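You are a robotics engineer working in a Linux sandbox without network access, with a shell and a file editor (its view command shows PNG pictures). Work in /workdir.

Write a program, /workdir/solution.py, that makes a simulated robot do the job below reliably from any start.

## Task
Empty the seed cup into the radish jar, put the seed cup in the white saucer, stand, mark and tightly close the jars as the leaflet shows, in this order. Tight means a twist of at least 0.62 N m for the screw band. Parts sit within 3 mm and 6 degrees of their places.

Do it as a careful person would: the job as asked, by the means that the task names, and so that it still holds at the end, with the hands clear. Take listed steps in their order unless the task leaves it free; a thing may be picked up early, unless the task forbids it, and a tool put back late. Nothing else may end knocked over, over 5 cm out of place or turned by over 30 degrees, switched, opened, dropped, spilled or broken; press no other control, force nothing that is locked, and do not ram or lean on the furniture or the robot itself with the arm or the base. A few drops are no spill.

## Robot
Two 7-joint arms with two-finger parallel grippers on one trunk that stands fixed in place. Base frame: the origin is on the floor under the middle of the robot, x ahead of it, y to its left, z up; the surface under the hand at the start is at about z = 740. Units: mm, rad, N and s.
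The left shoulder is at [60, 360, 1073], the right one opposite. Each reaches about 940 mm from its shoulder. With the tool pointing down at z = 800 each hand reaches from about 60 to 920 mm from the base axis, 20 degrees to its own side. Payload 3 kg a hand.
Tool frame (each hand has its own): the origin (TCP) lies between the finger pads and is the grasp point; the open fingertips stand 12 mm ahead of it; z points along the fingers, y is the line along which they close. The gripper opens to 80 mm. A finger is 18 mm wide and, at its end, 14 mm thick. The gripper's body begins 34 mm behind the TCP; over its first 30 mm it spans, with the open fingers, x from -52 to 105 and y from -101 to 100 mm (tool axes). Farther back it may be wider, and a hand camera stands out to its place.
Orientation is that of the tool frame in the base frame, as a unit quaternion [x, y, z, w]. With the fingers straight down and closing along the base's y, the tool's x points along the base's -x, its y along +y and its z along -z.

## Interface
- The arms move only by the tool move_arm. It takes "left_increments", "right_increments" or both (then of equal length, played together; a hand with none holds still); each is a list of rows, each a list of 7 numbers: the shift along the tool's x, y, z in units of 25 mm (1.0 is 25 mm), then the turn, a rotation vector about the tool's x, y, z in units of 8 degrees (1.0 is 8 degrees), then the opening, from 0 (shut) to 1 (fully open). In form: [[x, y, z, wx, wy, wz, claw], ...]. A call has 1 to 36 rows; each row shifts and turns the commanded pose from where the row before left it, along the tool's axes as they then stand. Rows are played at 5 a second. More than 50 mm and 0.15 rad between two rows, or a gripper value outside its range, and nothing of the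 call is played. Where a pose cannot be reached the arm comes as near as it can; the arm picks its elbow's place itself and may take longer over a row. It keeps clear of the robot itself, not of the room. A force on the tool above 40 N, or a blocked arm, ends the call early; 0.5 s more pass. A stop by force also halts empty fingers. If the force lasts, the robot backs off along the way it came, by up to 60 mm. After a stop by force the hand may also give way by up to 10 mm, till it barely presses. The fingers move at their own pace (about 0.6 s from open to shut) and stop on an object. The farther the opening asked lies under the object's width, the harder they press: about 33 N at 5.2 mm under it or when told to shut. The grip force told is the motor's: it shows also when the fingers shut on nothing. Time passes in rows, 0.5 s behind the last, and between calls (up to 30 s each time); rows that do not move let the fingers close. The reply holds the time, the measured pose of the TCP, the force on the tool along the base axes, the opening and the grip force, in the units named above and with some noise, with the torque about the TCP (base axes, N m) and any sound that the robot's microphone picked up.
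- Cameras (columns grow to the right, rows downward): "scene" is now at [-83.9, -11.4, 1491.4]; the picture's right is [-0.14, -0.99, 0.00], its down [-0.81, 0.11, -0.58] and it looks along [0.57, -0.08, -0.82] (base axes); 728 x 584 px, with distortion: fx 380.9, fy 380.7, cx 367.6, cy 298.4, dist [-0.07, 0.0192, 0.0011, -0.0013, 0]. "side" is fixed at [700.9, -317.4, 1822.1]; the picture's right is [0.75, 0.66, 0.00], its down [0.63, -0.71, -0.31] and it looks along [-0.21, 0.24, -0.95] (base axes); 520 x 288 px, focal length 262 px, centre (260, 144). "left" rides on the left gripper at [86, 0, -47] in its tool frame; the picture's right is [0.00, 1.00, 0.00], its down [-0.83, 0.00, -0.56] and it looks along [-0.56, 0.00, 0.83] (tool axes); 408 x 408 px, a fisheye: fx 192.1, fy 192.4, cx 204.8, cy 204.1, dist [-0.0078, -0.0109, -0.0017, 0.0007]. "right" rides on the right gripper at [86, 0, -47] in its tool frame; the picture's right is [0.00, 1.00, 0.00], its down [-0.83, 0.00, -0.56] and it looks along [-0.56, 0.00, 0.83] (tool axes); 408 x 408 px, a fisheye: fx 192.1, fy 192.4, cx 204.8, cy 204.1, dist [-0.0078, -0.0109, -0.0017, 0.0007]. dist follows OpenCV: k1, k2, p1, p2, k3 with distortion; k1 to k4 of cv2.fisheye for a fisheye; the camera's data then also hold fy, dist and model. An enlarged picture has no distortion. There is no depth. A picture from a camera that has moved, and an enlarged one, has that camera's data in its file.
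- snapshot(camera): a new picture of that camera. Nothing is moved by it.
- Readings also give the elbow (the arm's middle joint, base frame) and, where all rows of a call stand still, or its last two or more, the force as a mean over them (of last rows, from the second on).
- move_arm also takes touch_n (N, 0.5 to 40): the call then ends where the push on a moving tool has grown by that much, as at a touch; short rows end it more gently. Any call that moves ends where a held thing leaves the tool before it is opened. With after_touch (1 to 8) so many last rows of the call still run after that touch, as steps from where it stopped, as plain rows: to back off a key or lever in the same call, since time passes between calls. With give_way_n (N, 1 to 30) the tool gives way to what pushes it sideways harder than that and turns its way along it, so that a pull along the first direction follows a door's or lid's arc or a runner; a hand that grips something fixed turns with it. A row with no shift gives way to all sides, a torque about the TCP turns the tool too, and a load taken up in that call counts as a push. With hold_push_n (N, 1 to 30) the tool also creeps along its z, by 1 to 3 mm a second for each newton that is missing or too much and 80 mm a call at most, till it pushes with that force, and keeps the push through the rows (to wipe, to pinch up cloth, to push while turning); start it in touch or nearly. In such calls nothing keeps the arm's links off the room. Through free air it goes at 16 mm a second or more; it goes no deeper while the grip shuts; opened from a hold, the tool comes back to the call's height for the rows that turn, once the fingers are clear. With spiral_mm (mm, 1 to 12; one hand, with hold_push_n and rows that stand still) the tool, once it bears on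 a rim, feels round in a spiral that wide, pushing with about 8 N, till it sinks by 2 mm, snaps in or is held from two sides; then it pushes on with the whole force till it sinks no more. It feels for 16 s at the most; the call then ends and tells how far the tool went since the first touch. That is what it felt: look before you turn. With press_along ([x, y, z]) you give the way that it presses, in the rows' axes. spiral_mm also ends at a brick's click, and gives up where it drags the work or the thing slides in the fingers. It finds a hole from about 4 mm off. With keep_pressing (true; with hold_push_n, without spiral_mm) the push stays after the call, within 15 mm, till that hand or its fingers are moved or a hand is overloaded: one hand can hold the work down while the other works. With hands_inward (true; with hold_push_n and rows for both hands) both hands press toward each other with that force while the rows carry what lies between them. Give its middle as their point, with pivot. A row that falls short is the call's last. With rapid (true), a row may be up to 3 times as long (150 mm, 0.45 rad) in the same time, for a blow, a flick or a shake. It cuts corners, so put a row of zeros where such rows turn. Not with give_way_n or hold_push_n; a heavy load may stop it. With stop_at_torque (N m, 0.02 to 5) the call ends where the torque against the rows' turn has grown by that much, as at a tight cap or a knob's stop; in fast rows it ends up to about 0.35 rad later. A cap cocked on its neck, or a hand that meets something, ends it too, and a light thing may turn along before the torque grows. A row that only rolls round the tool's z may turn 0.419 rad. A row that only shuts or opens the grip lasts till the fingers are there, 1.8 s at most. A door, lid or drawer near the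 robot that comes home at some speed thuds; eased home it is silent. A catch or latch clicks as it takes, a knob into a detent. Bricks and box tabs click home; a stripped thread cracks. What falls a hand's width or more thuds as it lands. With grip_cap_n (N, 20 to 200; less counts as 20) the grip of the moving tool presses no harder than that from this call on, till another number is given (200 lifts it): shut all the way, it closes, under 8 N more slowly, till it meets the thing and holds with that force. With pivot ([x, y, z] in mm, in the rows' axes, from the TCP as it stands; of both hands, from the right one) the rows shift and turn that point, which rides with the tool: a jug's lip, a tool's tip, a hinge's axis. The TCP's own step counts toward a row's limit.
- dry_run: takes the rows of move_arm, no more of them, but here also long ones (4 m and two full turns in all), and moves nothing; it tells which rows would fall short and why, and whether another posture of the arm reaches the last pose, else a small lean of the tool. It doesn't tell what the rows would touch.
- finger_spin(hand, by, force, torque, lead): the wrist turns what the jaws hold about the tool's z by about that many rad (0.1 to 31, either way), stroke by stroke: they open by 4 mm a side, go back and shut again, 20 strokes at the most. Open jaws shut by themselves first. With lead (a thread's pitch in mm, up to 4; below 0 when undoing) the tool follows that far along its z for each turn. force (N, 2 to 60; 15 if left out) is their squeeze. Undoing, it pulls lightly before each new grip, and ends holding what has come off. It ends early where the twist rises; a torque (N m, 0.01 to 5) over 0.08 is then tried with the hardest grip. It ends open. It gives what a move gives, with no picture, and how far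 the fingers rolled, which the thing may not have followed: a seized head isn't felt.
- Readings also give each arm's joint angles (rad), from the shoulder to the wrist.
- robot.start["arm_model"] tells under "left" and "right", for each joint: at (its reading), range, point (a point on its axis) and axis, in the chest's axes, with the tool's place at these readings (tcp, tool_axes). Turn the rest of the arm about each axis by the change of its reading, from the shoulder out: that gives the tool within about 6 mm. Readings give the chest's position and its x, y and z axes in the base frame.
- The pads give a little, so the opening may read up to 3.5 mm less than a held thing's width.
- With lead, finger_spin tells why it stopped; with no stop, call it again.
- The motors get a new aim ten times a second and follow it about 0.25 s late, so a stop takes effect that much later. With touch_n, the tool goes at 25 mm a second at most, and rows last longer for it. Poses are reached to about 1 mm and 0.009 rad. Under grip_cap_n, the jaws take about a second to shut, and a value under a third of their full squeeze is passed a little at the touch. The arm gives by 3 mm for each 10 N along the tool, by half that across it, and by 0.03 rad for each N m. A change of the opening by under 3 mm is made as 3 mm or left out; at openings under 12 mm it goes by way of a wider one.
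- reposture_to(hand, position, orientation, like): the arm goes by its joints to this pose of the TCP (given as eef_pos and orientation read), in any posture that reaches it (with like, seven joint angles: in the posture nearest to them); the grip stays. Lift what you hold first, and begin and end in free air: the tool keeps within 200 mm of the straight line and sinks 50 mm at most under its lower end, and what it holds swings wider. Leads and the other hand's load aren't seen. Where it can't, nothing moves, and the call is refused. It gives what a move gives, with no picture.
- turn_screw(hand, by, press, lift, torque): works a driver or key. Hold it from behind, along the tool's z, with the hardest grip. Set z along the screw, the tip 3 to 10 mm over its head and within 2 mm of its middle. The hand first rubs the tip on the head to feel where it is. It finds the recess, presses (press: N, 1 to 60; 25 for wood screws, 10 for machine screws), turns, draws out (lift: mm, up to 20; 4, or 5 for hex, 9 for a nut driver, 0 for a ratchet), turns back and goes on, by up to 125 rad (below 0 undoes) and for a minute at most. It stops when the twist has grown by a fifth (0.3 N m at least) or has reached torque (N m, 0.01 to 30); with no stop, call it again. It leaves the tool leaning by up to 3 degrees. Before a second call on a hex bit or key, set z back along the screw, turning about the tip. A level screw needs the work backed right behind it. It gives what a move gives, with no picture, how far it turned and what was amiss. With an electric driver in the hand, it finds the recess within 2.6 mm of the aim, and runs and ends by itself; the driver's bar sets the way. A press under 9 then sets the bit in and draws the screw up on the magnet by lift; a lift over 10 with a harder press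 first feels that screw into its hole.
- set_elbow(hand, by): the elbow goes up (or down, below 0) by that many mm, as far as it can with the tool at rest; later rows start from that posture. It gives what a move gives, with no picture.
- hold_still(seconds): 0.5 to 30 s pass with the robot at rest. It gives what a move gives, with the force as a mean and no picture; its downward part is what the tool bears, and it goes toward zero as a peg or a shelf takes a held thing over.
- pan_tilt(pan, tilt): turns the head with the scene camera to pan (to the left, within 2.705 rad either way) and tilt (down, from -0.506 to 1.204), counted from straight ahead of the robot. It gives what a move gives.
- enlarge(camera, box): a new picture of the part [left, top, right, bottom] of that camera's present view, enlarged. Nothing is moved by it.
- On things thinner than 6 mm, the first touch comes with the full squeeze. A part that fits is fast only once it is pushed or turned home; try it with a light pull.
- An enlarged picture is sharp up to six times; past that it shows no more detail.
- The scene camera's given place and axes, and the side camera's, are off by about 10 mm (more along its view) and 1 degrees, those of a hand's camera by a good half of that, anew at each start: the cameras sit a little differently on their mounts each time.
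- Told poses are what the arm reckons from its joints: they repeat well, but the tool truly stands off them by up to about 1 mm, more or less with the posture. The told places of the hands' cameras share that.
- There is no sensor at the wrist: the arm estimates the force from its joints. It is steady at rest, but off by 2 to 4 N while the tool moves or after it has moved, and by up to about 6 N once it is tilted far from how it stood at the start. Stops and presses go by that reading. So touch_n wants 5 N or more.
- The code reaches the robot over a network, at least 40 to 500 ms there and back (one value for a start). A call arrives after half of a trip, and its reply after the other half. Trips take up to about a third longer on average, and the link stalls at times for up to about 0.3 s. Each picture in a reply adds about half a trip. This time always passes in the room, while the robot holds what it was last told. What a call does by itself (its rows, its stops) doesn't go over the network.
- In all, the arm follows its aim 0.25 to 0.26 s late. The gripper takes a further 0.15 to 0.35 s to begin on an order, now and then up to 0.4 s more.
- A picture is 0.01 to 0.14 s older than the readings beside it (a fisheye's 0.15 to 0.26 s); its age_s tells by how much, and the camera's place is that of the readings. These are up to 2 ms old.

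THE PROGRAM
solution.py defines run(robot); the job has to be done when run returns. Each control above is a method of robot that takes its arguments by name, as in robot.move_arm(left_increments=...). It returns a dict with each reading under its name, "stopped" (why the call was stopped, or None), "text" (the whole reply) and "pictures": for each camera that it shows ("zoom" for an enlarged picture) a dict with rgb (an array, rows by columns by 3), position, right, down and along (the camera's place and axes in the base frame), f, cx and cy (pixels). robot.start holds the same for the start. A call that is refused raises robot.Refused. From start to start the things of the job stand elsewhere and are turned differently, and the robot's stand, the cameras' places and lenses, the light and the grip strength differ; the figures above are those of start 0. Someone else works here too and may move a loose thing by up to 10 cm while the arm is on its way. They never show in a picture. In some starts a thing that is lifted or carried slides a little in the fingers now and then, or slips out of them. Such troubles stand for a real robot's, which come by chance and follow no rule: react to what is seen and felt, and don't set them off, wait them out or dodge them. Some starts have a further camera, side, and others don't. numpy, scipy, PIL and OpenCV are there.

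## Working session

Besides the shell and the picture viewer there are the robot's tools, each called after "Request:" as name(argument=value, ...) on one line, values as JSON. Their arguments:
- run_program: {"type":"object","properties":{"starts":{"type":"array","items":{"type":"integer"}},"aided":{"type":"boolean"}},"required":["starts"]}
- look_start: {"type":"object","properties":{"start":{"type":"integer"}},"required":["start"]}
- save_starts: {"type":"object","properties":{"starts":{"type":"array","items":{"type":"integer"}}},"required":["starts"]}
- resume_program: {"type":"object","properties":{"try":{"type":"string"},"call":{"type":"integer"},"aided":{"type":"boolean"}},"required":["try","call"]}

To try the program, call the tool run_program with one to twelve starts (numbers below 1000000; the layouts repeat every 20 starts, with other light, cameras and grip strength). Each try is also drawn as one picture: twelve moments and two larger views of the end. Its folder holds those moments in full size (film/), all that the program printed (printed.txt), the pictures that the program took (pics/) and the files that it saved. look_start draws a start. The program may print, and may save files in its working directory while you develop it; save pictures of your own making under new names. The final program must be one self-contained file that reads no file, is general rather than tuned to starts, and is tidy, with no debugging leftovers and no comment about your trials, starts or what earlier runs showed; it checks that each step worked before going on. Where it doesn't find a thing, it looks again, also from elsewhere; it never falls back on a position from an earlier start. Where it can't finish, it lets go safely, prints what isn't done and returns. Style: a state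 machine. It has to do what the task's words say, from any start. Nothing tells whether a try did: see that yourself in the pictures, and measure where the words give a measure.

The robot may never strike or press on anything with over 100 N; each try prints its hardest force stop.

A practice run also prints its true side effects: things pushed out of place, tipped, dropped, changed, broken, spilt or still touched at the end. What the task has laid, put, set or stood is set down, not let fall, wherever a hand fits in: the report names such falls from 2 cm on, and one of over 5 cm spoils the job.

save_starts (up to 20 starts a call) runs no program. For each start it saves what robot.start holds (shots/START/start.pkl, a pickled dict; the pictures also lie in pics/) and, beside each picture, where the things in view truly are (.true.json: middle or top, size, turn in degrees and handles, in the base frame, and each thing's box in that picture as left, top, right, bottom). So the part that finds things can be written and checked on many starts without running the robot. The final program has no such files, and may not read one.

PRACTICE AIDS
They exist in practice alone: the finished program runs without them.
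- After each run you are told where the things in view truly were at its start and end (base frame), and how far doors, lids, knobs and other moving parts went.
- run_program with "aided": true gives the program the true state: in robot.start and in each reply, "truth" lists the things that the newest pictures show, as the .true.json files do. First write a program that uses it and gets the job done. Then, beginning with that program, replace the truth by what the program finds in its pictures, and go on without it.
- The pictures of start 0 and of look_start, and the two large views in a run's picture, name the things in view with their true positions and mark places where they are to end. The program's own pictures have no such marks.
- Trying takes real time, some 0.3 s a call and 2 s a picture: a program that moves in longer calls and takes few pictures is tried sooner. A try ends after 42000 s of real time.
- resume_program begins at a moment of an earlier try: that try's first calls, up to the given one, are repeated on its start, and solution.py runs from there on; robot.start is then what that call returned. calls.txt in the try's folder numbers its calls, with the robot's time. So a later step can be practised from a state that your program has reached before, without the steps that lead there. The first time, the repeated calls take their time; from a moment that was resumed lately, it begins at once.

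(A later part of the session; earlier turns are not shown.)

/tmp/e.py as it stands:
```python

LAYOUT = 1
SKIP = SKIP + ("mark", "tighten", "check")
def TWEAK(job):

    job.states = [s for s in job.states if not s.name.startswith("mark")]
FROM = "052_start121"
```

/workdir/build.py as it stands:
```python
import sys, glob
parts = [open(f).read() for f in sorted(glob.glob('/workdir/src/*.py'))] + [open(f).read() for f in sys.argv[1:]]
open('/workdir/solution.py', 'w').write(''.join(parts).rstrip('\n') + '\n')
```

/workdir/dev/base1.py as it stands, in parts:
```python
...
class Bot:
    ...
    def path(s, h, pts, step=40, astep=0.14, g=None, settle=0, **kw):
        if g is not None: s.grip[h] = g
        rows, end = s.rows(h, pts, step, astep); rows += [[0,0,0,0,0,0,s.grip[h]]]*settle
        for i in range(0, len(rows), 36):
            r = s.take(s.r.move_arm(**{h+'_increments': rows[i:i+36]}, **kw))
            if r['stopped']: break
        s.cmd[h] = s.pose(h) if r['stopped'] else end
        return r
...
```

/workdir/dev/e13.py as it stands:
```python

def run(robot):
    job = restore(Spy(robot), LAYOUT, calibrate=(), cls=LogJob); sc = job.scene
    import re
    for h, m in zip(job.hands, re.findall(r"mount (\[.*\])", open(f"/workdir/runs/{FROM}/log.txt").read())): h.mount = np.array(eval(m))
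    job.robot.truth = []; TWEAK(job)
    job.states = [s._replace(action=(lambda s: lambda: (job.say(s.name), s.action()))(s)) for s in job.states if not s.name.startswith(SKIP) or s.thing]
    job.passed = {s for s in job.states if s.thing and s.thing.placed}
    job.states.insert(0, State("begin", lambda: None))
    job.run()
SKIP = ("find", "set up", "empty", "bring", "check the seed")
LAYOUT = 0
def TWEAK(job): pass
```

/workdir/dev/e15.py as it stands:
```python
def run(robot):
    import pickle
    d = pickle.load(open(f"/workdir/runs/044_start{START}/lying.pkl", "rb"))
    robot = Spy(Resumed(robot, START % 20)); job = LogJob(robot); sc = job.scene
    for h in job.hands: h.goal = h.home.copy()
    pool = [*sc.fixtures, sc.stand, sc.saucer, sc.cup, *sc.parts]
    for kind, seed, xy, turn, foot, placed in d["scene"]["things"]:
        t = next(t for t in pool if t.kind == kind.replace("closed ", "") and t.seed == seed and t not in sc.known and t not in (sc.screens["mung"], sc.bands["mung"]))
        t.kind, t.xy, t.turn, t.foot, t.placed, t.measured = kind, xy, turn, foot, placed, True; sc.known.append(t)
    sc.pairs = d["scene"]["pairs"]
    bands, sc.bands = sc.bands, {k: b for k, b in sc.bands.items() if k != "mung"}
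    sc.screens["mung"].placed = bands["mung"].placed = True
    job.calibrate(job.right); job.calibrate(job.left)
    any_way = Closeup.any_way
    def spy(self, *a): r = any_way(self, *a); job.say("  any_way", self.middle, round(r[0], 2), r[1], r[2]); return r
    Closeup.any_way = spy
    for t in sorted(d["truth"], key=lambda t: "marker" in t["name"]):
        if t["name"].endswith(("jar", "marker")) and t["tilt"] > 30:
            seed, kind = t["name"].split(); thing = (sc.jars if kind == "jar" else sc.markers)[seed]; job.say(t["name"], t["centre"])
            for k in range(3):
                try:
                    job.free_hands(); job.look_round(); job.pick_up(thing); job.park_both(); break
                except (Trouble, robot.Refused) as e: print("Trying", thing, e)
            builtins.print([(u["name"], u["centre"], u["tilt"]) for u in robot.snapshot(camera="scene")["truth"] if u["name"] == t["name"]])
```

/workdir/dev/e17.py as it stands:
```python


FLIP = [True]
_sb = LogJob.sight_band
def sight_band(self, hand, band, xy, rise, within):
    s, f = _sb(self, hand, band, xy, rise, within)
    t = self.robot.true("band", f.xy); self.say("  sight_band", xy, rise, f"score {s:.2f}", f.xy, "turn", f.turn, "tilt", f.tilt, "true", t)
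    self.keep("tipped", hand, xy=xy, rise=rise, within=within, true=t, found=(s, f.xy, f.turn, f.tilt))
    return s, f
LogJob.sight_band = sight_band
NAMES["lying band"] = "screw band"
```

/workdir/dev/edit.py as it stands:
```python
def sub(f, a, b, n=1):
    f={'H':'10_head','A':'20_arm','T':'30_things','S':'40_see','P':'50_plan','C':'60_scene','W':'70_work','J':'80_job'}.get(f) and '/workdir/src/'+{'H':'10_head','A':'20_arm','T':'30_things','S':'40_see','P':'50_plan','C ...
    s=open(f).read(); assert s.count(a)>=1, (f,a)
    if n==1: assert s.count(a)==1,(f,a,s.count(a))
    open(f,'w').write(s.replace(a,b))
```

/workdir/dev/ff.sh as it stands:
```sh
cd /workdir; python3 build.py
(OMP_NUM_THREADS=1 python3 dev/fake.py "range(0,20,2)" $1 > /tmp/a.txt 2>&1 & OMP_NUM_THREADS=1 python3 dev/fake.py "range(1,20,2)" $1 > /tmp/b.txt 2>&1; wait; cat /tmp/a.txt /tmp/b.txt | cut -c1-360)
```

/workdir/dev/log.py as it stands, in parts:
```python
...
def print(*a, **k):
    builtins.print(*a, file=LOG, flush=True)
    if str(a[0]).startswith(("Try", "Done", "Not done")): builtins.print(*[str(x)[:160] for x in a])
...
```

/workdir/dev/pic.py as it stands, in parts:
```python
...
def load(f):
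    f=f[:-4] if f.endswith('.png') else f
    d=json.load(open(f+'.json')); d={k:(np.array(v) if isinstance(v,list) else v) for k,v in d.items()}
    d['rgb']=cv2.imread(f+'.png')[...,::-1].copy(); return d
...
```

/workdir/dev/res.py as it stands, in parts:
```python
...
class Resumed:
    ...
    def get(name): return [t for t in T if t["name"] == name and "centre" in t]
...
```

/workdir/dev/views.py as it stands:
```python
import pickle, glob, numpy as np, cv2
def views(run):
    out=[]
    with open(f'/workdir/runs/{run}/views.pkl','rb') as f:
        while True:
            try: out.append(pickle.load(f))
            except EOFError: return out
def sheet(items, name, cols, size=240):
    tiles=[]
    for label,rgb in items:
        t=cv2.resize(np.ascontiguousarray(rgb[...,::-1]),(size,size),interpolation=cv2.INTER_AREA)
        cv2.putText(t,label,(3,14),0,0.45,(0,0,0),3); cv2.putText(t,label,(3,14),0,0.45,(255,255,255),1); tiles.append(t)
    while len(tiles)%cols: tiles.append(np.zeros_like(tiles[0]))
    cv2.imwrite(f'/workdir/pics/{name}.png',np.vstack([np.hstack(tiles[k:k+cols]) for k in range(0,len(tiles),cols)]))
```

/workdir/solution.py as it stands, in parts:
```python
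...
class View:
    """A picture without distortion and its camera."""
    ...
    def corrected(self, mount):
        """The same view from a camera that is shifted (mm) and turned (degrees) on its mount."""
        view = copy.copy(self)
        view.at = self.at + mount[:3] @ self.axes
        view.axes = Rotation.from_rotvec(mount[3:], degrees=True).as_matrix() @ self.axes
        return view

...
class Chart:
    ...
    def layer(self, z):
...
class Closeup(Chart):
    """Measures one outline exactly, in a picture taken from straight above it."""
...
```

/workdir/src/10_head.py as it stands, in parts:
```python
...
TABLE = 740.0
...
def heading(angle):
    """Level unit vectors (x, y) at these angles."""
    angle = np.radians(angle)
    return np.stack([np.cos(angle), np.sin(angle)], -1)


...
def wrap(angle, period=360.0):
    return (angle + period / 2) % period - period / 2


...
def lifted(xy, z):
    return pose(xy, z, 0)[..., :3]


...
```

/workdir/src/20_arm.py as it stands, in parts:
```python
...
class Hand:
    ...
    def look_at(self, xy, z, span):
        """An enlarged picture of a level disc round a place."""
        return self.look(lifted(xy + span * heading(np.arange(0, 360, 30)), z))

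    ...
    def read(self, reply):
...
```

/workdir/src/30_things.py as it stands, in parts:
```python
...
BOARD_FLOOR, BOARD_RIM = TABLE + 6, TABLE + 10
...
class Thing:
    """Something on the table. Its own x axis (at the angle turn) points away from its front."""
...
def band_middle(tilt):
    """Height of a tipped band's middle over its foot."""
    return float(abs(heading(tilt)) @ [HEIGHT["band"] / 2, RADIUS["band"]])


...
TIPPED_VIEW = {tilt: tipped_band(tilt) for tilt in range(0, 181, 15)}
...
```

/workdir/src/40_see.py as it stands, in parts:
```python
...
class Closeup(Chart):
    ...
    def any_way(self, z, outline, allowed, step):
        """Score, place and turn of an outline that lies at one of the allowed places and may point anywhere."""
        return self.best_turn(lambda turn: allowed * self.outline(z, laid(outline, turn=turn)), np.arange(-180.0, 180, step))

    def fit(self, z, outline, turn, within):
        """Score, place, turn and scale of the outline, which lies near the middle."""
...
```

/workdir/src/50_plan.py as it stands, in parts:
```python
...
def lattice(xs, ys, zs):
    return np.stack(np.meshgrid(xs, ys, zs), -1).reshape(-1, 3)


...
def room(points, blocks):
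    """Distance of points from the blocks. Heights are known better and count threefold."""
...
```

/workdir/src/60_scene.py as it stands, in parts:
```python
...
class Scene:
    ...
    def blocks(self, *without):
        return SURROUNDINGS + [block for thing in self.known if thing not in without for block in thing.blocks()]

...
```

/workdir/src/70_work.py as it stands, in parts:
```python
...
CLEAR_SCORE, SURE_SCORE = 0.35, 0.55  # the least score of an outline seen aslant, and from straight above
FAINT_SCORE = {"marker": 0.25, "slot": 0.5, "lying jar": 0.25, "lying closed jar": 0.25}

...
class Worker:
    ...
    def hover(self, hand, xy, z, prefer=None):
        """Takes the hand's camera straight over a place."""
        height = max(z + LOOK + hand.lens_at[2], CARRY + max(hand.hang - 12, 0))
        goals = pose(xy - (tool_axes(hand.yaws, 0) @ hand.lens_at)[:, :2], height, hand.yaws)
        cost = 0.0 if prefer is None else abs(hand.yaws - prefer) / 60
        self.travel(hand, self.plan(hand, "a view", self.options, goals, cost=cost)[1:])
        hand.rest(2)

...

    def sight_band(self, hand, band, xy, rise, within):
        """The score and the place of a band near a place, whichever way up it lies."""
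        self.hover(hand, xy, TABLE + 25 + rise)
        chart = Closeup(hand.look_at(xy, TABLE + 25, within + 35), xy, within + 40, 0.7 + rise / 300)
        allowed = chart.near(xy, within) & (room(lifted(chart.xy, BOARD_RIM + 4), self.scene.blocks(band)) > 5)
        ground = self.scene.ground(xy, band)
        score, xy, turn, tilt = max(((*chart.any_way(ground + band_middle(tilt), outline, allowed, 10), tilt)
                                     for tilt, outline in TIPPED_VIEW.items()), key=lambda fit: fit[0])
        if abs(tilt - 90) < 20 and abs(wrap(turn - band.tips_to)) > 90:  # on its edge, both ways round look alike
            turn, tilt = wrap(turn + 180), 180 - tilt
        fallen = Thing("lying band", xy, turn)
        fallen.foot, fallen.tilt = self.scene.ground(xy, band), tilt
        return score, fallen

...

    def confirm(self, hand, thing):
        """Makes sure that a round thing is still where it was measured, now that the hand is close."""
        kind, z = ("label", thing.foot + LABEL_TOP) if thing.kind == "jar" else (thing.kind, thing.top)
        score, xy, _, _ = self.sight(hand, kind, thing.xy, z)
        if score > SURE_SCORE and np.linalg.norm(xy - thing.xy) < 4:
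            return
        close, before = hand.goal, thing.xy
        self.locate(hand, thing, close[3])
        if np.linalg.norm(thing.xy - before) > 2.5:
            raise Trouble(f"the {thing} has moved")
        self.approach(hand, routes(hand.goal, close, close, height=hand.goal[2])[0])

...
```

View /workdir/runs/060_start121/film.png

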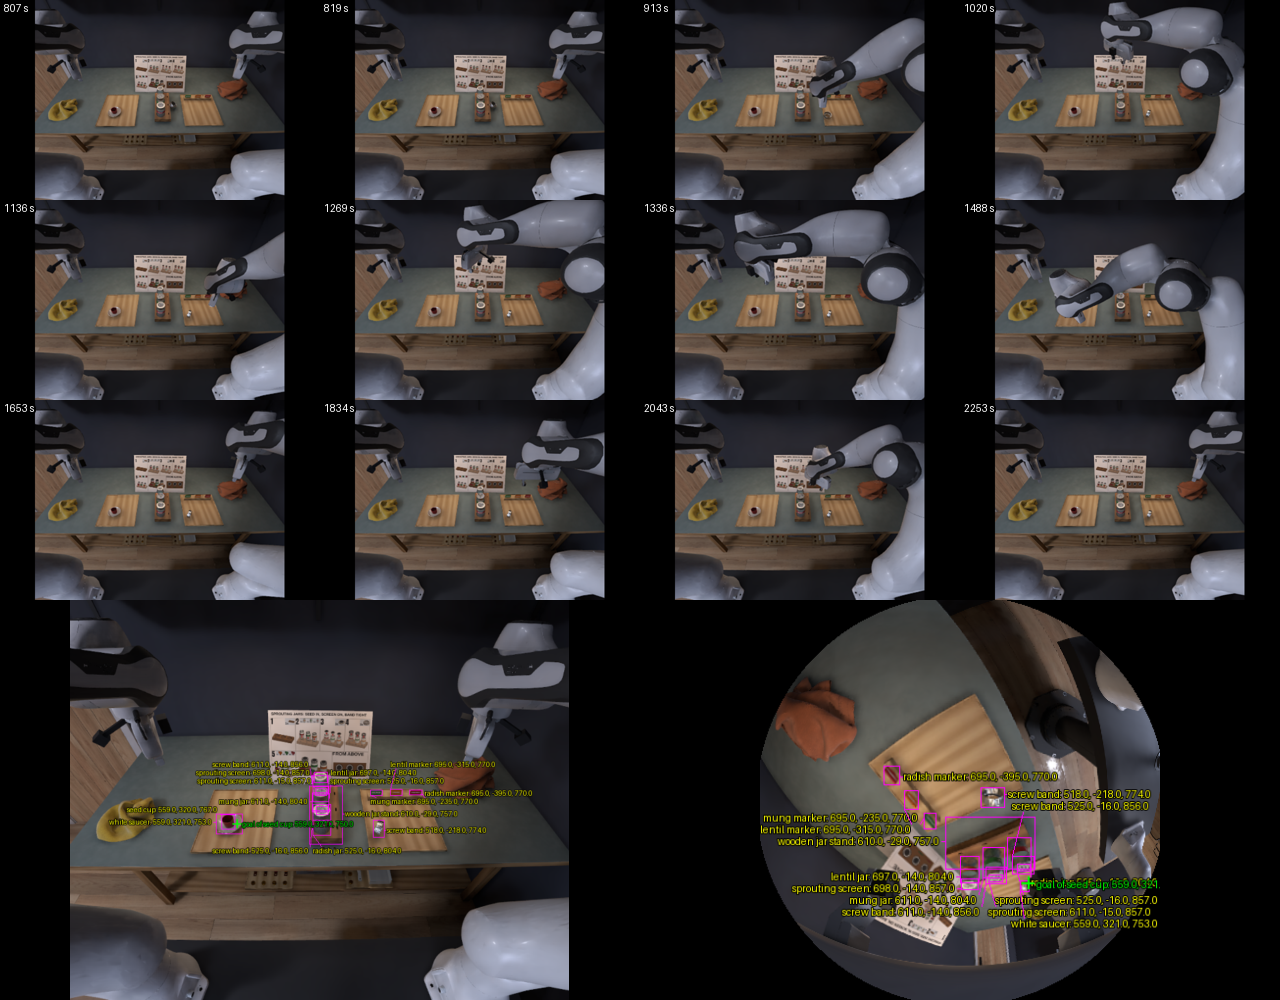

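```bash
cd /workdir/dev && python3 - <<'EOF'
from edit import sub
sub('P','''    parts += [lifted(45 * heading(np.arange(0, 360, 30)), z) for z in (-110, -165)]
''','''    parts += [lifted(radius * heading(np.arange(0, 360, 30)), z) for radius, z in ((45, -110), (45, -165), (52, -205), (52, -250))]
''')
EOF
cd /workdir && bash dev/ff.sh | cut -c1-260
```

```text
0 785s 473 calls cpu 7 stand ([697.0, -4.0], 8.0) -> [685.   0.] 0 [] Done.
2 737s 454 calls cpu 6 stand ([617.0, 8.0], 1.0) -> [617.   8.] 1 [] Done.
4 813s 489 calls cpu 8 stand ([620.0, 46.0], -117.0) -> [625.  45.] 0 [] Done.
6 773s 472 calls cpu 7 stand ([683.0, -16.0], -3.0) -> [655.   0.] 0 [] Done.
8 813s 485 calls cpu 12 stand ([794.0, 59.0], 96.0) -> [685.  30.] 15 [] Done.
10 794s 485 calls cpu 9 stand ([709.0, -9.0], 26.0) -> [670. -15.] 0 [] Done.
12 773s 470 calls cpu 7 stand ([614.0, 45.0], 5.0) -> [610.  60.] 0 [] Done.
14 808s 491 calls cpu 8 stand ([613.0, 60.0], 82.0) -> [613.  60.] 82 [] Done.
16 777s 471 calls cpu 7 stand ([705.0, 46.0], 176.0) -> [670.  45.] 45 [] Done.
18 801s 485 calls cpu 11 stand ([728.0, 39.0], -1.0) -> [685.  30.] 15 [] Done.
1 812s 488 calls cpu 12 stand ([615.0, -37.0], 104.0) -> [610. -30.] 75 [] Done.
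3 779s 474 calls cpu 10 stand ([572.0, 3.0], -90.0) -> [580.   0.] 45 [] Done.
5 777s 472 calls cpu 15 stand ([556.0, -97.0], -90.0) -> [625. -45.] 0 [] Done.
7 790s 475 calls cpu 6 stand ([601.0, -6.0], 141.0) -> [595.   0.] 90 [] Done.
9 781s 474 calls cpu 7 stand ([676.0, 48.0], -175.0) -> [670.  45.] 45 [] Done.
11 762s 470 calls cpu 6 stand ([643.0, -5.0], -16.0) -> [640.   0.] 0 [] Done.
13 789s 472 calls cpu 9 stand ([776.0, 0.0], -117.0) -> [685.   0.] 0 [] Done.
15 756s 459 calls cpu 6 stand ([552.0, -12.0], 88.0) -> [552. -12.] 88 [] Done.
17 782s 474 calls cpu 7 stand ([712.0, 35.0], -4.0) -> [670.  15.] 0 [] Done.
19 810s 487 calls cpu 20 stand ([598.0, -81.0], -113.0) -> [625. -45.] 0 [] Done.
```

```bash
cd /workdir/dev && python3 - <<'EOF'
from edit import sub
sub('W','''            if fits[-1][0] > SURE_SCORE:
                break
        return max''','''            if fits[-1][0] > 0.44:
                break
        return max''')
EOF
cd /workdir && python3 build.py dev/log.py dev/res.py dev/e13.py dev/e17.py /tmp/e.py
```

```text
(no output)
```

Request:
resume_program(try="052_start121", call=425, aided=true)

```text
start 121: the program ran to its end; ended at 2124 s after 633 calls; force stops 0; side effects: none; picture: runs/061_start121/film.png
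truly, at the start (base frame, mm): seed cup middle [541.0, 193.0, 763.0], turned 171.0 degrees; radish jar middle [675.0, 238.0, 798.0], turned 23.0 degrees; cup saucer top [559.0, 321.0, 750.0], turned 70.0 degrees; wooden jar stand middle [615.0, -37.0, 757.0], turned 14.0 degrees; radish marker middle [695.0, -395.0, 770.0], turned -90.0 degrees; sprouting screen middle [492.0, -208.0, 752.0], turned -81.0 degrees; mung jar middle [709.0, 391.0, 798.0], turned -18.0 degrees; mung marker middle [695.0, -235.0, 770.0], turned -90.0 degrees; sprouting screen middle [495.0, -315.0, 752.0], turned -90.0 degrees; lentil jar middle [516.0, 104.0, 792.0], turned 84.0 degrees; lentil marker middle [695.0, -315.0, 770.0], turned -90.0 degrees; sprouting screen middle [518.0, -404.0, 752.0], turned -19.0 degrees; screw band middle [590.0, -227.0, 756.0], turned 90.0 degrees; screw band middle [606.0, -315.0, 756.0], turned -50.0 degrees; screw band middle [607.0, -405.0, 756.0], turned 90.0 degrees; band board middle [595.0, -315.0, 754.0], turned -90.0 degrees
truly, at the end (base frame, mm): seed cup middle [559.0, 320.0, 767.0], turned -84.0 degrees; radish jar middle [524.0, -16.0, 804.0], turned 85.0 degrees; cup saucer top [559.0, 321.0, 750.0], turned 70.0 degrees; wooden jar stand middle [610.0, -30.0, 757.0], turned 0.0 degrees; radish marker middle [695.0, -395.0, 770.0], turned -90.0 degrees; sprouting screen middle [525.0, -16.0, 857.0], turned -30.0 degrees; mung jar middle [611.0, -16.0, 804.0], turned 92.0 degrees; mung marker middle [695.0, -235.0, 770.0], turned -90.0 degrees; sprouting screen middle [611.0, -15.0, 857.0], turned -24.0 degrees; lentil jar middle [696.0, -15.0, 804.0], turned 24.0 degrees; lentil marker middle [695.0, -315.0, 770.0], turned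 -90.0 degrees; sprouting screen middle [698.0, -15.0, 857.0], turned 17.0 degrees; screw band middle [524.0, -16.0, 856.0], turned 173.0 degrees; screw band middle [611.0, -16.0, 856.0], turned 59.0 degrees; screw band middle [520.0, -210.0, 774.0], turned -28.0 degrees; white saucer middle [559.0, 321.0, 753.0], turned 70.0 degrees
Trying to put a band on the lentil jar: no band is seen where it was
Trying to put a band on the lentil jar: no band is seen where it was
Trying to put a band on the lentil jar: no band is seen where it was
Trying to put a band on the lentil jar: no band is seen where it was
Trying to recover: the right hand was stopped in row 17 (right hand): the held thing left the tool; the commanded pose is now the measured one
Trying to put a band on the lentil jar: no band is seen where it was
Trying to put a band on the lentil jar: no band is seen where it was
Trying to put a band on the lentil jar: no band is seen where it was
Trying to put a band on the lentil jar: no band is seen where it was
Not done: put a band on the lentil jar; take the hands away
```

```bash
cd /workdir && cut -c1-200 runs/061_start121/log.txt | grep -v "score 0\.[0-3][0-9] " | grep -v "\] 200 score" | grep -v overlook | sed -n 3,50p
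```

```text
[36 870s]   sight_band [ 607.8 -102.9] 0 score 0.62 [ 616.4 -110.4] turn 90.0 tilt 135 true (array([ 616., -110.,  766.]), 139, -164.0, [735.0, 797.0])
[47 895s]    took lying band yaw 90 own [0. 0.] dz -2.1 tilt 139 gap 55.5 grip 25.7
[52 906s]    over lying band yaw 120 own [-0.1  -0.17] dz -2.2 tilt 140 gap 55.5 grip 25.5
[53 911s]    landed [-0.2   0.    1.13] 
[58 917s]   sight band h 195 aside 1 score 0.59 [ 512.62 -211.05] moved [-7.38  8.95] dz -3.7 err [-0.38 -1.05] tilt 176
[61 920s]   sight band h 195 aside 1 score 0.63 [ 513.44 -209.54] moved [0.83 1.5 ] dz -13.7 err [0.44 0.46] tilt 176
[62 920s]   sight upturned band h 209 aside 2 score 0.66 [ 513.51 -209.95] moved [ 0.07 -0.4 ] dz 15.1 err [0.51 0.05] tilt 176
[63 920s]   sight band h 209 aside 2 score 0.61 [ 513.4  -209.41] moved [-0.04  0.13] dz -0.3 err [0.4  0.59] tilt 176
[69 933s]   sight_band [ 512.13 -210.47] 0 score 0.79 [ 513.73 -209.57] turn 170.0 tilt 180 true (array([ 513., -210.,  758.]), 176, -132.0, [745.0, 772.0])
[80 956s]    took lying band yaw 30 own [-1.95  0.43] dz -11.2 tilt 176 gap 55.5 grip 25.7
[86 971s]    over band yaw 60 own [11.17  0.45] dz -1.8 tilt 91 gap 55.5 grip 25.7
[87 976s]    landed [0.3  0.4  0.89] 
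[128 1071s] put a band on the lentil jar
Trying to put a band on the lentil jar: no band is seen where it was
[190 1201s] put a band on the lentil jar
Trying to put a band on the lentil jar: no band is seen where it was
[246 1320s] put a band on the lentil jar
Trying to put a band on the lentil jar: no band is seen where it was
[278 1374s]   sight_band [ 527.17 -210.47] 0 score 0.51 [ 526.67 -212.37] turn 60.0 tilt 90 true (array([ 526., -211.,  774.]), 90, -27.0, [739.0, 809.0])
[289 1398s]    took lying band yaw 60 own [ 0.78 -0.36] dz -0.8 tilt 90 gap 55.5 grip 26.5
   [291] stopped: stopped in row 17 (right hand): the held thing left the tool; the commanded pose is now the measured one
Trying to recover: the right hand was stopped in row 17 (right hand): the held thing left the tool; the commanded pose is now the measured one
[314 1436s]   sight band h 195 aside 1 score 0.66 [ 542.34 -204.82] moved [15.67  7.55] dz 0.1 err [ 1.34 -0.82] tilt 175
[317 1440s]   sight band h 194 aside 1 score 0.62 [ 541.81 -204.01] moved [-0.52  0.81] dz -13.1 err [ 0.81 -0.01] tilt 175
[318 1440s]   sight upturned band h 208 aside 1 score 0.65 [ 541.86 -204.78] moved [ 0.05 -0.77] dz 14.3 err [ 0.86 -0.78] tilt 175
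[319 1440s]   sight band h 208 aside 1 score 0.61 [ 541.87 -204.01] moved [ 0.05 -0.  ] dz -0.8 err [ 0.87 -0.01] tilt 175
[325 1453s]   sight_band [ 542.2 -205. ] 0 score 0.76 [ 541.7 -204.1] turn -170.0 tilt 180 true (array([ 541., -204.,  759.]), 175, -134.0, [745.0, 772.0])
[335 1475s]    took lying band yaw 0 own [-0.9  0.7] dz -9.6 tilt 175 gap 55.8 grip 25.9
[341 1490s]    over band yaw 60 own [11.41  0.24] dz -1.9 tilt 92 gap 55.2 grip 25.0
[342 1495s]    landed [-0.5  -0.3   1.49] 
[383 1592s] put a band on the lentil jar
Trying to put a band on the lentil jar: no band is seen where it was
[445 1723s] put a band on the lentil jar
Trying to put a band on the lentil jar: no band is seen where it was
[507 1854s] put a band on the lentil jar
Trying to put a band on the lentil jar: no band is seen where it was
[569 1987s] put a band on the lentil jar
Trying to put a band on the lentil jar: no band is seen where it was
Not done: put a band on the lentil jar; take the hands away
```

```bash
cd /workdir && python3 build.py && cut -c1-170 runs/061_start121/log.txt | grep sight_band | awk '{n=substr($1,2)+0} n>87 && n<290' | grep -E "\[ ?5[0-9.]+ +-2[0-9.]+ *\] (200|0) " | head -20; cat > dev/t14.py <<'EOF'
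import sys; sys.path[:0]=['/workdir','/workdir/dev']
from views import *
import solution as S
V=[v for v in views('061_start121') if v['tag']=='tipped' and v['n']>87]
near=[v for v in V if v['true'] is not None and np.linalg.norm(v['true'][0][:2]-v['xy'])<v['within']+10 and v['true'][0][2]<800]
items=[]
for v in near[:12]:
    view=S.View(v['pic']).corrected(v['mount']); c=v['true'][0]
    ch=S.Closeup(view,c[:2],70,0.4); L=np.exp(np.nan_to_num(ch.layer(c[2])))-6
    items.append((f"n{v['n']} rise{v['rise']} t{v['true'][1]} s{v['found'][0]:.2f} {v['found'][1].round()}", np.clip(L,0,255).astype(np.uint8)))
sheet(items,'a',4,350)
EOF
python3 dev/t14.py
```

```text
[95 986s]   sight_band [ 540 -240] 200 score 0.45 [ 471.13 -214.57] turn 0.0 tilt 135 true (array([ 526., -211.,  774.]), 90, -27.0, [739.0, 809.0])
[157 1117s]   sight_band [ 540 -240] 200 score 0.44 [ 471.13 -215.93] turn 0.0 tilt 150 true (array([ 526., -211.,  774.]), 90, -27.0, [739.0, 809.0])
[219 1247s]   sight_band [ 540 -240] 200 score 0.47 [ 472.5  -214.57] turn 0.0 tilt 135 true (array([ 526., -211.,  774.]), 90, -27.0, [739.0, 809.0])
[275 1366s]   sight_band [ 540 -240] 200 score 0.45 [ 527.17 -210.47] turn 60.0 tilt 90 true (array([ 526., -211.,  774.]), 90, -27.0, [739.0, 809.0])
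[278 1374s]   sight_band [ 527.17 -210.47] 0 score 0.51 [ 526.67 -212.37] turn 60.0 tilt 90 true (array([ 526., -211.,  774.]), 90, -27.0, [739.0, 809.0])
```

View /workdir/pics/a.png

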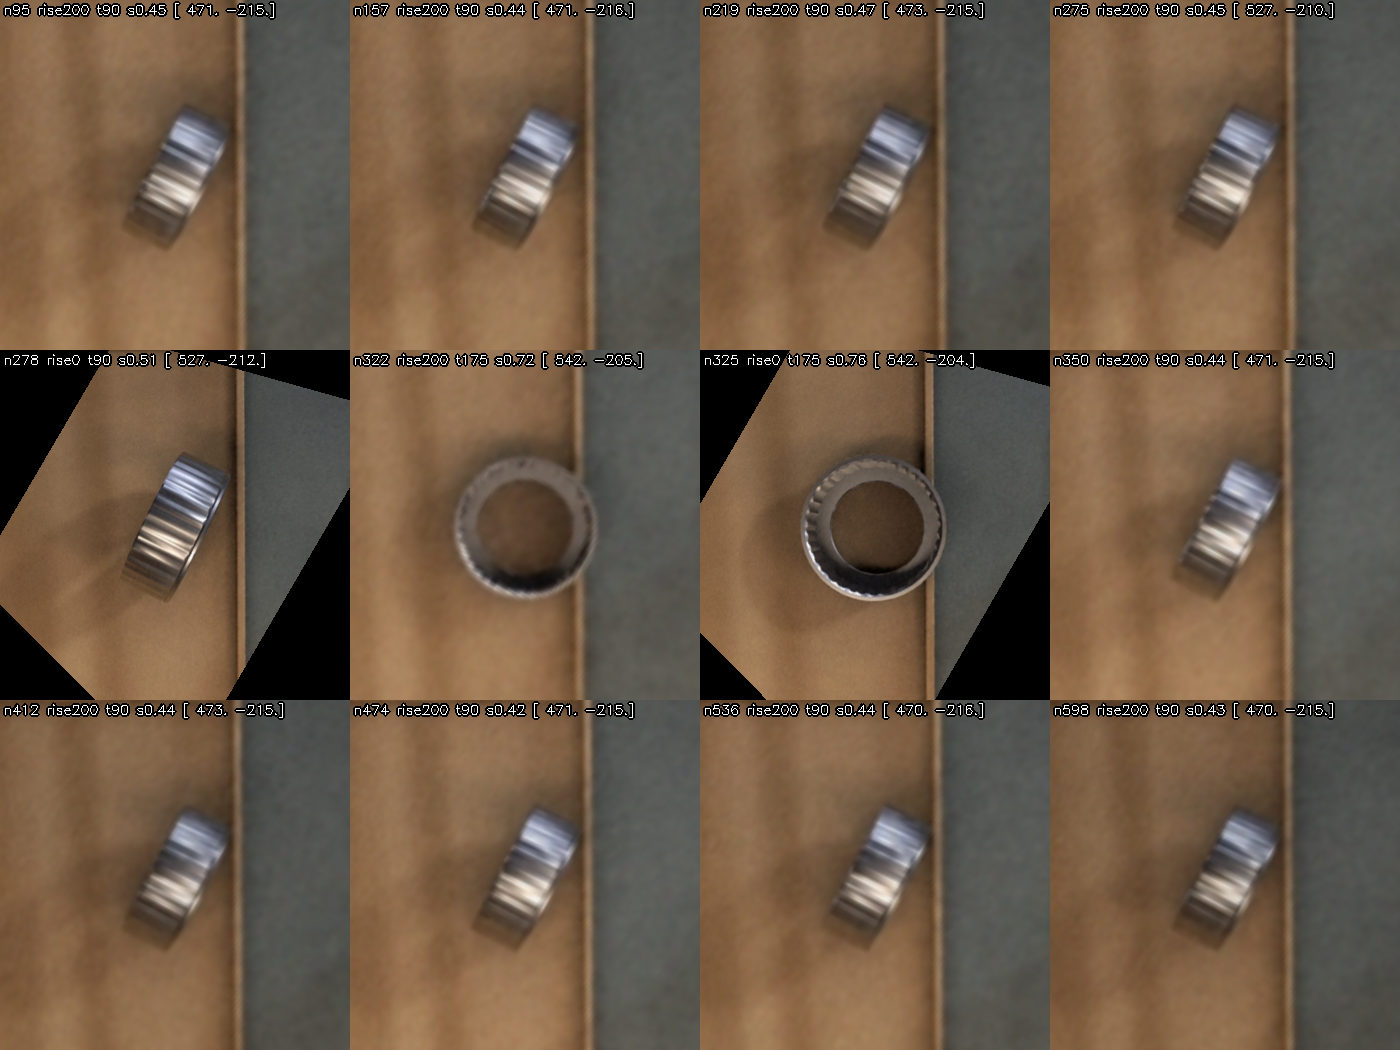

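```bash
cd /workdir && python3 - <<'EOF'
p='/workdir/src/70_work.py'; s=open(p).read()
a=s.index('    def sight_band(')
b=s.index('    def confirm(')
new='''    def sight_band(self, hand, band, xy, rise, within, tried=()):
        """The score and the place of a band near a place, whichever way up it lies."""
        self.hover(hand, xy, TABLE + 25 + rise)
        chart = Closeup(hand.look_at(xy, TABLE + 25, within + 35), xy, within + 40, 0.7 + rise / 300)
        allowed = chart.near(xy, within) & (room(lifted(chart.xy, BOARD_RIM + 4), self.scene.blocks(band)) > 5)
        for place in tried:
            allowed &= ~chart.near(place, 25)
        ground = self.scene.ground(xy, band)
        score, xy, turn, tilt = max(((*chart.any_way(ground + band_middle(tilt), outline, allowed, 10), tilt)
                                     for tilt, outline in TIPPED_VIEW.items()), key=lambda fit: fit[0])
        if abs(tilt - 90) < 20 and abs(wrap(turn - band.tips_to)) > 90:  # on its edge, both ways round look alike
            turn, tilt = wrap(turn + 180), 180 - tilt
        fallen = Thing("lying band", xy, turn)
        fallen.foot, fallen.tilt = self.scene.ground(xy, band), tilt
        return score, fallen

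    def band_places(self, hand, band):
        """Where a band was, and then the places that look most like one in views from high up."""
        yield band.xy
        spots, tried = list(lattice([540, 720], np.arange(-420, 121, 180), [0])[:, :2]), []
        for xy in sorted(2 * spots, key=lambda xy: np.linalg.norm(xy - band.xy)):
            with suppress(NoWay):
                score, fallen = self.sight_band(hand, band, xy, 200, 130, tried)
                if score > CLEAR_SCORE:
                    tried.append(fallen.xy)
                    yield fallen.xy

    def find_band(self, hand, band):
        """A band that may have tipped over, as seen from straight above; or None."""
        for xy in self.band_places(hand, band):
            with suppress(NoWay):
                score, fallen = self.sight_band(hand, band, xy, 0, 35)
                if score > CLEAR_SCORE:
                    score, fallen = self.sight_band(hand, band, fallen.xy, 0, 10)
                if score > FAINT_SCORE[fallen.kind]:
                    return fallen
        return None

'''
s=s[:a]+new+s[b:]
s=s.replace('"lying jar": 0.25, "lying closed jar": 0.25}','"lying jar": 0.25, "lying closed jar": 0.25, "lying band": 0.41}')
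open(p,'w').write(s)
p='/workdir/dev/e17.py'; s=open(p).read()
s=s.replace("def sight_band(self, hand, band, xy, rise, within):\n    s, f = _sb(self, hand, band, xy, rise, within)","def sight_band(self, hand, band, xy, rise, within, tried=()):\n    s, f = _sb(self, hand, band, xy, rise, within, tried)")
open(p,'w').write(s)
EOF
python3 build.py dev/log.py dev/res.py dev/e13.py dev/e17.py /tmp/e.py
```

```text
(no output)
```

Request:
resume_program(try="052_start121", call=425, aided=true)

```text
start 121: the program ran to its end; ended at 1199 s after 221 calls; force stops 0; side effects: none; picture: runs/062_start121/film.png
truly, at the start (base frame, mm): seed cup middle [541.0, 193.0, 763.0], turned 171.0 degrees; radish jar middle [675.0, 238.0, 798.0], turned 23.0 degrees; cup saucer top [559.0, 321.0, 750.0], turned 70.0 degrees; wooden jar stand middle [615.0, -37.0, 757.0], turned 14.0 degrees; radish marker middle [695.0, -395.0, 770.0], turned -90.0 degrees; sprouting screen middle [492.0, -208.0, 752.0], turned -81.0 degrees; mung jar middle [709.0, 391.0, 798.0], turned -18.0 degrees; mung marker middle [695.0, -235.0, 770.0], turned -90.0 degrees; sprouting screen middle [495.0, -315.0, 752.0], turned -90.0 degrees; lentil jar middle [516.0, 104.0, 792.0], turned 84.0 degrees; lentil marker middle [695.0, -315.0, 770.0], turned -90.0 degrees; sprouting screen middle [518.0, -404.0, 752.0], turned -19.0 degrees; screw band middle [590.0, -227.0, 756.0], turned 90.0 degrees; screw band middle [606.0, -315.0, 756.0], turned -50.0 degrees; screw band middle [607.0, -405.0, 756.0], turned 90.0 degrees; band board middle [595.0, -315.0, 754.0], turned -90.0 degrees
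truly, at the end (base frame, mm): seed cup middle [559.0, 320.0, 767.0], turned -84.0 degrees; radish jar middle [524.0, -16.0, 804.0], turned 85.0 degrees; cup saucer top [559.0, 321.0, 750.0], turned 70.0 degrees; wooden jar stand middle [610.0, -30.0, 757.0], turned 0.0 degrees; radish marker middle [695.0, -395.0, 770.0], turned -90.0 degrees; sprouting screen middle [525.0, -16.0, 857.0], turned -30.0 degrees; mung jar middle [611.0, -16.0, 804.0], turned 92.0 degrees; mung marker middle [695.0, -235.0, 770.0], turned -90.0 degrees; sprouting screen middle [611.0, -15.0, 857.0], turned -24.0 degrees; lentil jar middle [697.0, -14.0, 804.0], turned 93.0 degrees; lentil marker middle [695.0, -315.0, 770.0], turned -90.0 degrees; sprouting screen middle [698.0, -13.0, 857.0], turned 84.0 degrees; screw band middle [524.0, -16.0, 856.0], turned 173.0 degrees; screw band middle [611.0, -16.0, 856.0], turned 59.0 degrees; screw band middle [697.0, -14.0, 856.0], turned 149.0 degrees; white saucer middle [559.0, 321.0, 753.0], turned 70.0 degrees
Trying to put a band on the lentil jar: no band is seen where it was
Done.
```

```bash
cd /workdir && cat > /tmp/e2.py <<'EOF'

LAYOUT = 2
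SKIP = SKIP + ("mark", "tighten", "check", "put a")
def TWEAK(job):
    job.states = [s for s in job.states if not s.name.startswith(("mark", "put a"))]
FROM = "052_start122"
EOF
python3 build.py dev/log.py dev/res.py dev/e13.py dev/e17.py /tmp/e2.py; sed -n 184,196p runs/052_start122/calls.txt
```

```text
184 313.6 s move_arm
185 314.8 s move_arm
186 316.6 s move_arm
187 317.8 s move_arm
188 319.0 s move_arm
189 320.1 s move_arm
190 322.9 s move_arm
191 323.9 s reposture_to
192 324.0 s enlarge
193 324.2 s enlarge
194 332.0 s move_arm
195 333.0 s move_arm
196 333.1 s enlarge
```

Request:
resume_program(try="052_start122", call=191, aided=true)

```text
start 122: the program ran to its end; ended at 594 s after 182 calls; force stops 0; side effects: none; picture: runs/063_start122/film.png
truly, at the start (base frame, mm): seed cup middle [563.0, 225.0, 763.0], turned 104.0 degrees; radish jar middle [730.0, 297.0, 798.0], turned 36.0 degrees; cup saucer top [602.0, 336.0, 750.0], turned -88.0 degrees; wooden jar stand middle [617.0, 8.0, 757.0], turned -89.0 degrees; radish marker middle [791.0, -426.0, 770.0], turned -91.0 degrees; sprouting screen middle [573.0, -245.0, 752.0], turned 70.0 degrees; mung jar middle [765.0, 383.0, 798.0], turned -90.0 degrees; mung marker middle [794.0, -266.0, 770.0], turned -91.0 degrees; sprouting screen middle [593.0, -342.0, 752.0], turned -91.0 degrees; lentil jar middle [765.0, 207.0, 798.0], turned -90.0 degrees; lentil marker middle [793.0, -346.0, 770.0], turned -91.0 degrees; sprouting screen middle [610.0, -422.0, 752.0], turned -161.0 degrees; screw band middle [656.0, -255.0, 756.0], turned 65.0 degrees; screw band middle [688.0, -344.0, 756.0], turned 89.0 degrees; screw band middle [686.0, -432.0, 756.0], turned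 89.0 degrees
truly, at the end (base frame, mm): seed cup middle [601.0, 336.0, 767.0], turned 149.0 degrees; radish jar middle [630.0, 94.0, 804.0], turned 39.0 degrees; cup saucer top [602.0, 336.0, 750.0], turned -88.0 degrees; wooden jar stand middle [617.0, 8.0, 757.0], turned -89.0 degrees; radish marker middle [791.0, -426.0, 770.0], turned -91.0 degrees; sprouting screen middle [573.0, -245.0, 752.0], turned 70.0 degrees; mung jar middle [632.0, 8.0, 804.0], turned -94.0 degrees; mung marker middle [794.0, -266.0, 770.0], turned -91.0 degrees; sprouting screen middle [593.0, -342.0, 752.0], turned -91.0 degrees; lentil jar middle [633.0, -77.0, 804.0], turned 106.0 degrees; lentil marker middle [793.0, -346.0, 770.0], turned -91.0 degrees; sprouting screen middle [610.0, -422.0, 752.0], turned -161.0 degrees; screw band middle [656.0, -255.0, 756.0], turned 65.0 degrees; screw band middle [688.0, -344.0, 756.0], turned 89.0 degrees; screw band middle [686.0, -432.0, 756.0], turned 89.0 degrees; white saucer middle [602.0, 336.0, 753.0], turned -88.0 degrees
Trying to stand the lentil jar: no jar is seen where it was
Trying to stand the lentil jar: no jar is seen where it was
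Done.
```

```bash
cd /workdir && cut -c1-170 runs/063_start122/log.txt | grep -v overlook | head -50
```

```text
[5 326s] stand the lentil jar
[8 339s]   sight jar h 194 aside 0 score 0.36 [673.92 201.02] moved [16.92 -2.98] dz 4.0 err [16.92 -2.98] tilt 90
Trying to stand the lentil jar: no jar is seen where it was
[30 372s]   sight jar h 194 aside 1 score 0.37 [674.11 201.28] moved [17.11 -2.72] dz 3.8 err [17.11 -2.72] tilt 90
[39 382s]   sight lying jar h 195 aside 1 score 0.62 [643.11 204.26] moved [1.11 1.26] dz 0.2 err [-13.89   0.26] tilt 90
[43 390s]   sight jar h 194 aside 0 score 0.87 [631.03  95.04] moved [1.03 1.04] dz 2.6 err [1.03 1.04] tilt 0
[49 396s]   sight label h 92 aside 86 score 0.69 [631.16  95.55] moved [0.13 0.5 ] dz 0.0 err [1.16 1.55] tilt 0
[54 402s]    took radish jar yaw -60 own [ 0.26 -0.15] dz -50.2 tilt 0 gap 48.0 grip 30.5
[60 414s]    over radish jar yaw -60 own [ 2.24 -0.72] dz -50.4 tilt 0 gap 48.0 grip 31.1
[61 419s]    landed [-0.1  0.2  0.3] 
[66 424s]   sight jar h 196 aside 1 score 0.27 [660.62 200.32] moved [17.5  -3.94] dz 4.9 err [ 3.62 -3.68] tilt 90
[75 434s]   sight lying jar h 196 aside 1 score 0.62 [643.3  203.92] moved [ 1.3  -0.08] dz 0.5 err [-13.7   -0.08] tilt 90
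[86 453s]    took lentil lying jar yaw 2 own [13.9  -0.31] dz -6.5 tilt 90 gap 57.6 grip 30.4
[92 468s]    over lentil jar yaw -135 own [-4.38 -0.99] dz -18.2 tilt 4 gap 57.6 grip 30.8
[93 473s]    landed [0.  0.2 5.2] 
[98 479s]   sight jar h 195 aside 1 score 0.89 [681.06 242.34] moved [1.06 2.34] dz 1.0 err [1.06 1.34] tilt 0
[98 479s] stand the radish jar
[101 482s]   sight jar h 195 aside 0 score 0.89 [781.28 339.99] moved [ 1.28 -0.01] dz 1.7 err [1.28 0.99] tilt 0
[107 490s]   sight label h 93 aside 86 score 0.71 [781.62 339.3 ] moved [ 0.34 -0.69] dz -0.2 err [1.62 0.3 ] tilt 0
[112 495s]    took radish jar yaw -135 own [ 1.34 -0.07] dz -50.4 tilt 0 gap 48.3 grip 31.0
[115 501s]   sight well h 264 aside 1 score 0.83 [630.77  95.24] moved [1.27 1.01] dz 0.0 err None tilt None
[120 509s]    over radish jar yaw -135 own [ 1.56 -0.  ] dz -49.5 tilt 0 gap 48.3 grip 30.9
[121 515s]    landed [0.53 0.06 0.  ] 
[126 520s]   sight jar h 194 aside 1 score 0.88 [630.84  95.22] moved [ 0.07 -0.03] dz 2.8 err [0.84 1.22] tilt 0
[126 520s] stand the lentil jar
[129 523s]   sight jar h 194 aside 0 score 0.90 [681.2  242.47] moved [0.14 0.14] dz 0.9 err [1.2  1.47] tilt 0
[135 530s]   sight label h 92 aside 87 score 0.16 [686.28 242.39] moved [ 5.08 -0.08] dz -3.8 err [-53.72   8.39] tilt 0
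[138 532s]   sight jar h 195 aside 2 score 0.07 [679.4  243.37] moved [-1.8  0.9] dz 10.3 err [-60.6    9.37] tilt 0
Trying to stand the lentil jar: no jar is seen where it was
[147 549s]   sight jar h 195 aside 1 score 0.80 [743.3  236.53] moved [-16.7  -11.47] dz 6.7 err [3.3  2.53] tilt 0
[150 552s]   sight jar h 195 aside 1 score 0.89 [741.24 234.78] moved [-2.07 -1.75] dz 2.0 err [1.24 0.78] tilt 0
[150 552s] stand the lentil jar
[153 554s]   sight jar h 195 aside 1 score 0.90 [740.9  234.85] moved [-0.34  0.07] dz 1.1 err [0.9  0.85] tilt 0
[159 560s]   sight label h 92 aside 86 score 0.74 [740.95 235.4 ] moved [0.05 0.55] dz 0.2 err [0.95 1.4 ] tilt 0
[164 566s]    took lentil jar yaw -90 own [ 0.3 -1.5] dz -49.7 tilt 1 gap 48.3 grip 30.7
[167 572s]   sight well h 264 aside 2 score 0.85 [633.6 -77. ] moved [1.1  0.75] dz 0.3 err None tilt None
[172 580s]    over lentil jar yaw -120 own [ 0.45 -0.78] dz -50.4 tilt 0 gap 48.3 grip 31.2
[173 586s]    landed [0.4 0.2 0.1] 
[178 591s]   sight jar h 195 aside 0 score 0.87 [633.62 -75.95] moved [0.02 1.05] dz 2.3 err [0.62 1.05] tilt 0
[178 591s] take the hands away
Done.
```

```bash
cd /workdir && python3 - <<'EOF'
import pickle
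for s in (82,91,97):
    d=pickle.load(open(f'/workdir/runs/044_start{s}/lying.pkl','rb'))
    print(s,[(t['name'],t['centre'],t['tilt'],t.get('foot_top_z')) for t in d['truth'] if t['name'].endswith(('jar','marker')) and t['tilt']>30])
EOF
cat dev/e16.py
```

```text
82 [('radish jar', [1249.0, 752.0, 768.0], 90, [727.0, 810.0]), ('mung jar', [759.0, -91.0, 769.0], 91, [739.0, 798.0]), ('lentil jar', [739.0, 289.0, 775.0], 90, [746.0, 804.0]), ('lentil marker', [732.0, -221.0, 751.0], 84, [744.0, 758.0])]
91 [('radish jar', [723.0, 314.0, 777.0], 94, [739.0, 815.0]), ('mung jar', [767.0, -454.0, 768.0], 90, [733.0, 803.0]), ('lentil jar', [638.0, 428.0, 778.0], 86, [734.0, 823.0]), ('lentil marker', [510.0, -158.0, 749.0], 99, [740.0, 758.0])]
97 [('radish jar', [705.0, 175.0, 772.0], 99, [724.0, 821.0]), ('mung jar', [587.0, -121.0, 768.0], 90, [727.0, 810.0]), ('mung marker', [642.0, -238.0, 748.0], 90, [746.0, 750.0]), ('lentil jar', [709.0, 414.0, 774.0], 90, [740.0, 809.0])]


DROPPED = set()
_take = LogJob.take
def take(self, hand, thing, way):
    _take(self, hand, thing, way)
    if thing.kind in DROP and (thing.kind, id(thing)) not in DROPPED:
        DROPPED.add((thing.kind, id(thing))); rng = np.random.default_rng(int(self.robot.t * 7))
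        hand.go(hand.goal + [0, 0, rng.uniform(15, 50), 0, 0], step=25); hand.go(hand.goal + [*rng.uniform(-12, 12, 2), 0, 0, 0])
        hand.jaws(hand.width + 10); hand.rest(3); hand.jaws(0); self.say("  TEST DROP", thing)
        if "truth" in self.robot.start: self.say([(u["name"], u["centre"], u["tilt"]) for u in self.robot.snapshot(camera="scene")["truth"] if u["name"] == str(thing)])
LogJob.take = take
```

```bash
cd /workdir && (sed 's/and t\["tilt"\] > 30:/and t["tilt"] > 30 and "mung" in t["name"]:/' dev/e15.py; echo "START = 97") > /tmp/e3.py && python3 build.py dev/log.py dev/res.py /tmp/e3.py
```

```text
(no output)
```

Request:
resume_program(try="044_start97", call=372, aided=true)

```text
start 97: the program ran to its end; ended at 855 s after 193 calls; force stops 0; side effects: mung marker is still touched; picture: runs/064_start97/film.png
truly, at the start (base frame, mm): seed cup middle [505.0, 43.0, 757.0], turned -5.0 degrees; radish jar middle [558.0, 152.0, 792.0], turned 162.0 degrees; cup saucer top [621.0, 414.0, 750.0], turned -177.0 degrees; wooden jar stand middle [712.0, 36.0, 757.0], turned -94.0 degrees; radish marker middle [760.0, -376.0, 770.0], turned -85.0 degrees; sprouting screen middle [537.0, -216.0, 752.0], turned 35.0 degrees; mung jar middle [715.0, 433.0, 798.0], turned -90.0 degrees; mung marker middle [745.0, -217.0, 770.0], turned -85.0 degrees; sprouting screen middle [526.0, -311.0, 752.0], turned 50.0 degrees; lentil jar middle [732.0, 296.0, 798.0], turned 128.0 degrees; lentil marker middle [752.0, -297.0, 770.0], turned -85.0 degrees; sprouting screen middle [562.0, -403.0, 752.0], turned -85.0 degrees; screw band middle [640.0, -219.0, 756.0], turned 95.0 degrees; screw band middle [648.0, -307.0, 756.0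], turned 95.0 degrees; screw band middle [656.0, -394.0, 756.0], turned 95.0 degrees; jar board middle [645.0, 345.0, 745.0], turned -90.0 degrees
truly, at the end (base frame, mm): seed cup middle [505.0, 43.0, 757.0], turned -5.0 degrees; radish jar middle [705.0, 175.0, 772.0], turned 168.0 degrees; cup saucer top [621.0, 414.0, 750.0], turned -178.0 degrees; wooden jar stand middle [655.0, 0.0, 757.0], turned -60.0 degrees; radish marker middle [760.0, -376.0, 770.0], turned -85.0 degrees; sprouting screen middle [537.0, -216.0, 752.0], turned 35.0 degrees; mung jar middle [525.0, -123.0, 792.0], turned -172.0 degrees; mung marker middle [668.0, -88.0, 913.0], turned -150.0 degrees; sprouting screen middle [526.0, -122.0, 845.0], turned -80.0 degrees; lentil jar middle [709.0, 414.0, 774.0], turned 136.0 degrees; lentil marker middle [752.0, -297.0, 770.0], turned -85.0 degrees; sprouting screen middle [562.0, -403.0, 752.0], turned -85.0 degrees; screw band middle [525.0, -123.0, 844.0], turned -169.0 degrees; screw band middle [648.0, -307.0, 756.0], turned 95.0 degrees; screw band middle [656.0, -394.0, 756.0], turned 95.0 degrees; band board middle [653.0, -306.0, 754.0], turned -85.0 degrees
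[('mung jar', [525.0, -123.0, 792.0], 0)]
Trying mung marker the right hand has no free way to the mung marker's place
Trying mung marker the right hand has no free way to the mung marker's place
Trying mung marker the right hand has no free way to the mung marker's place
[('mung marker', [668.0, -88.0, 913.0], 40)]
```

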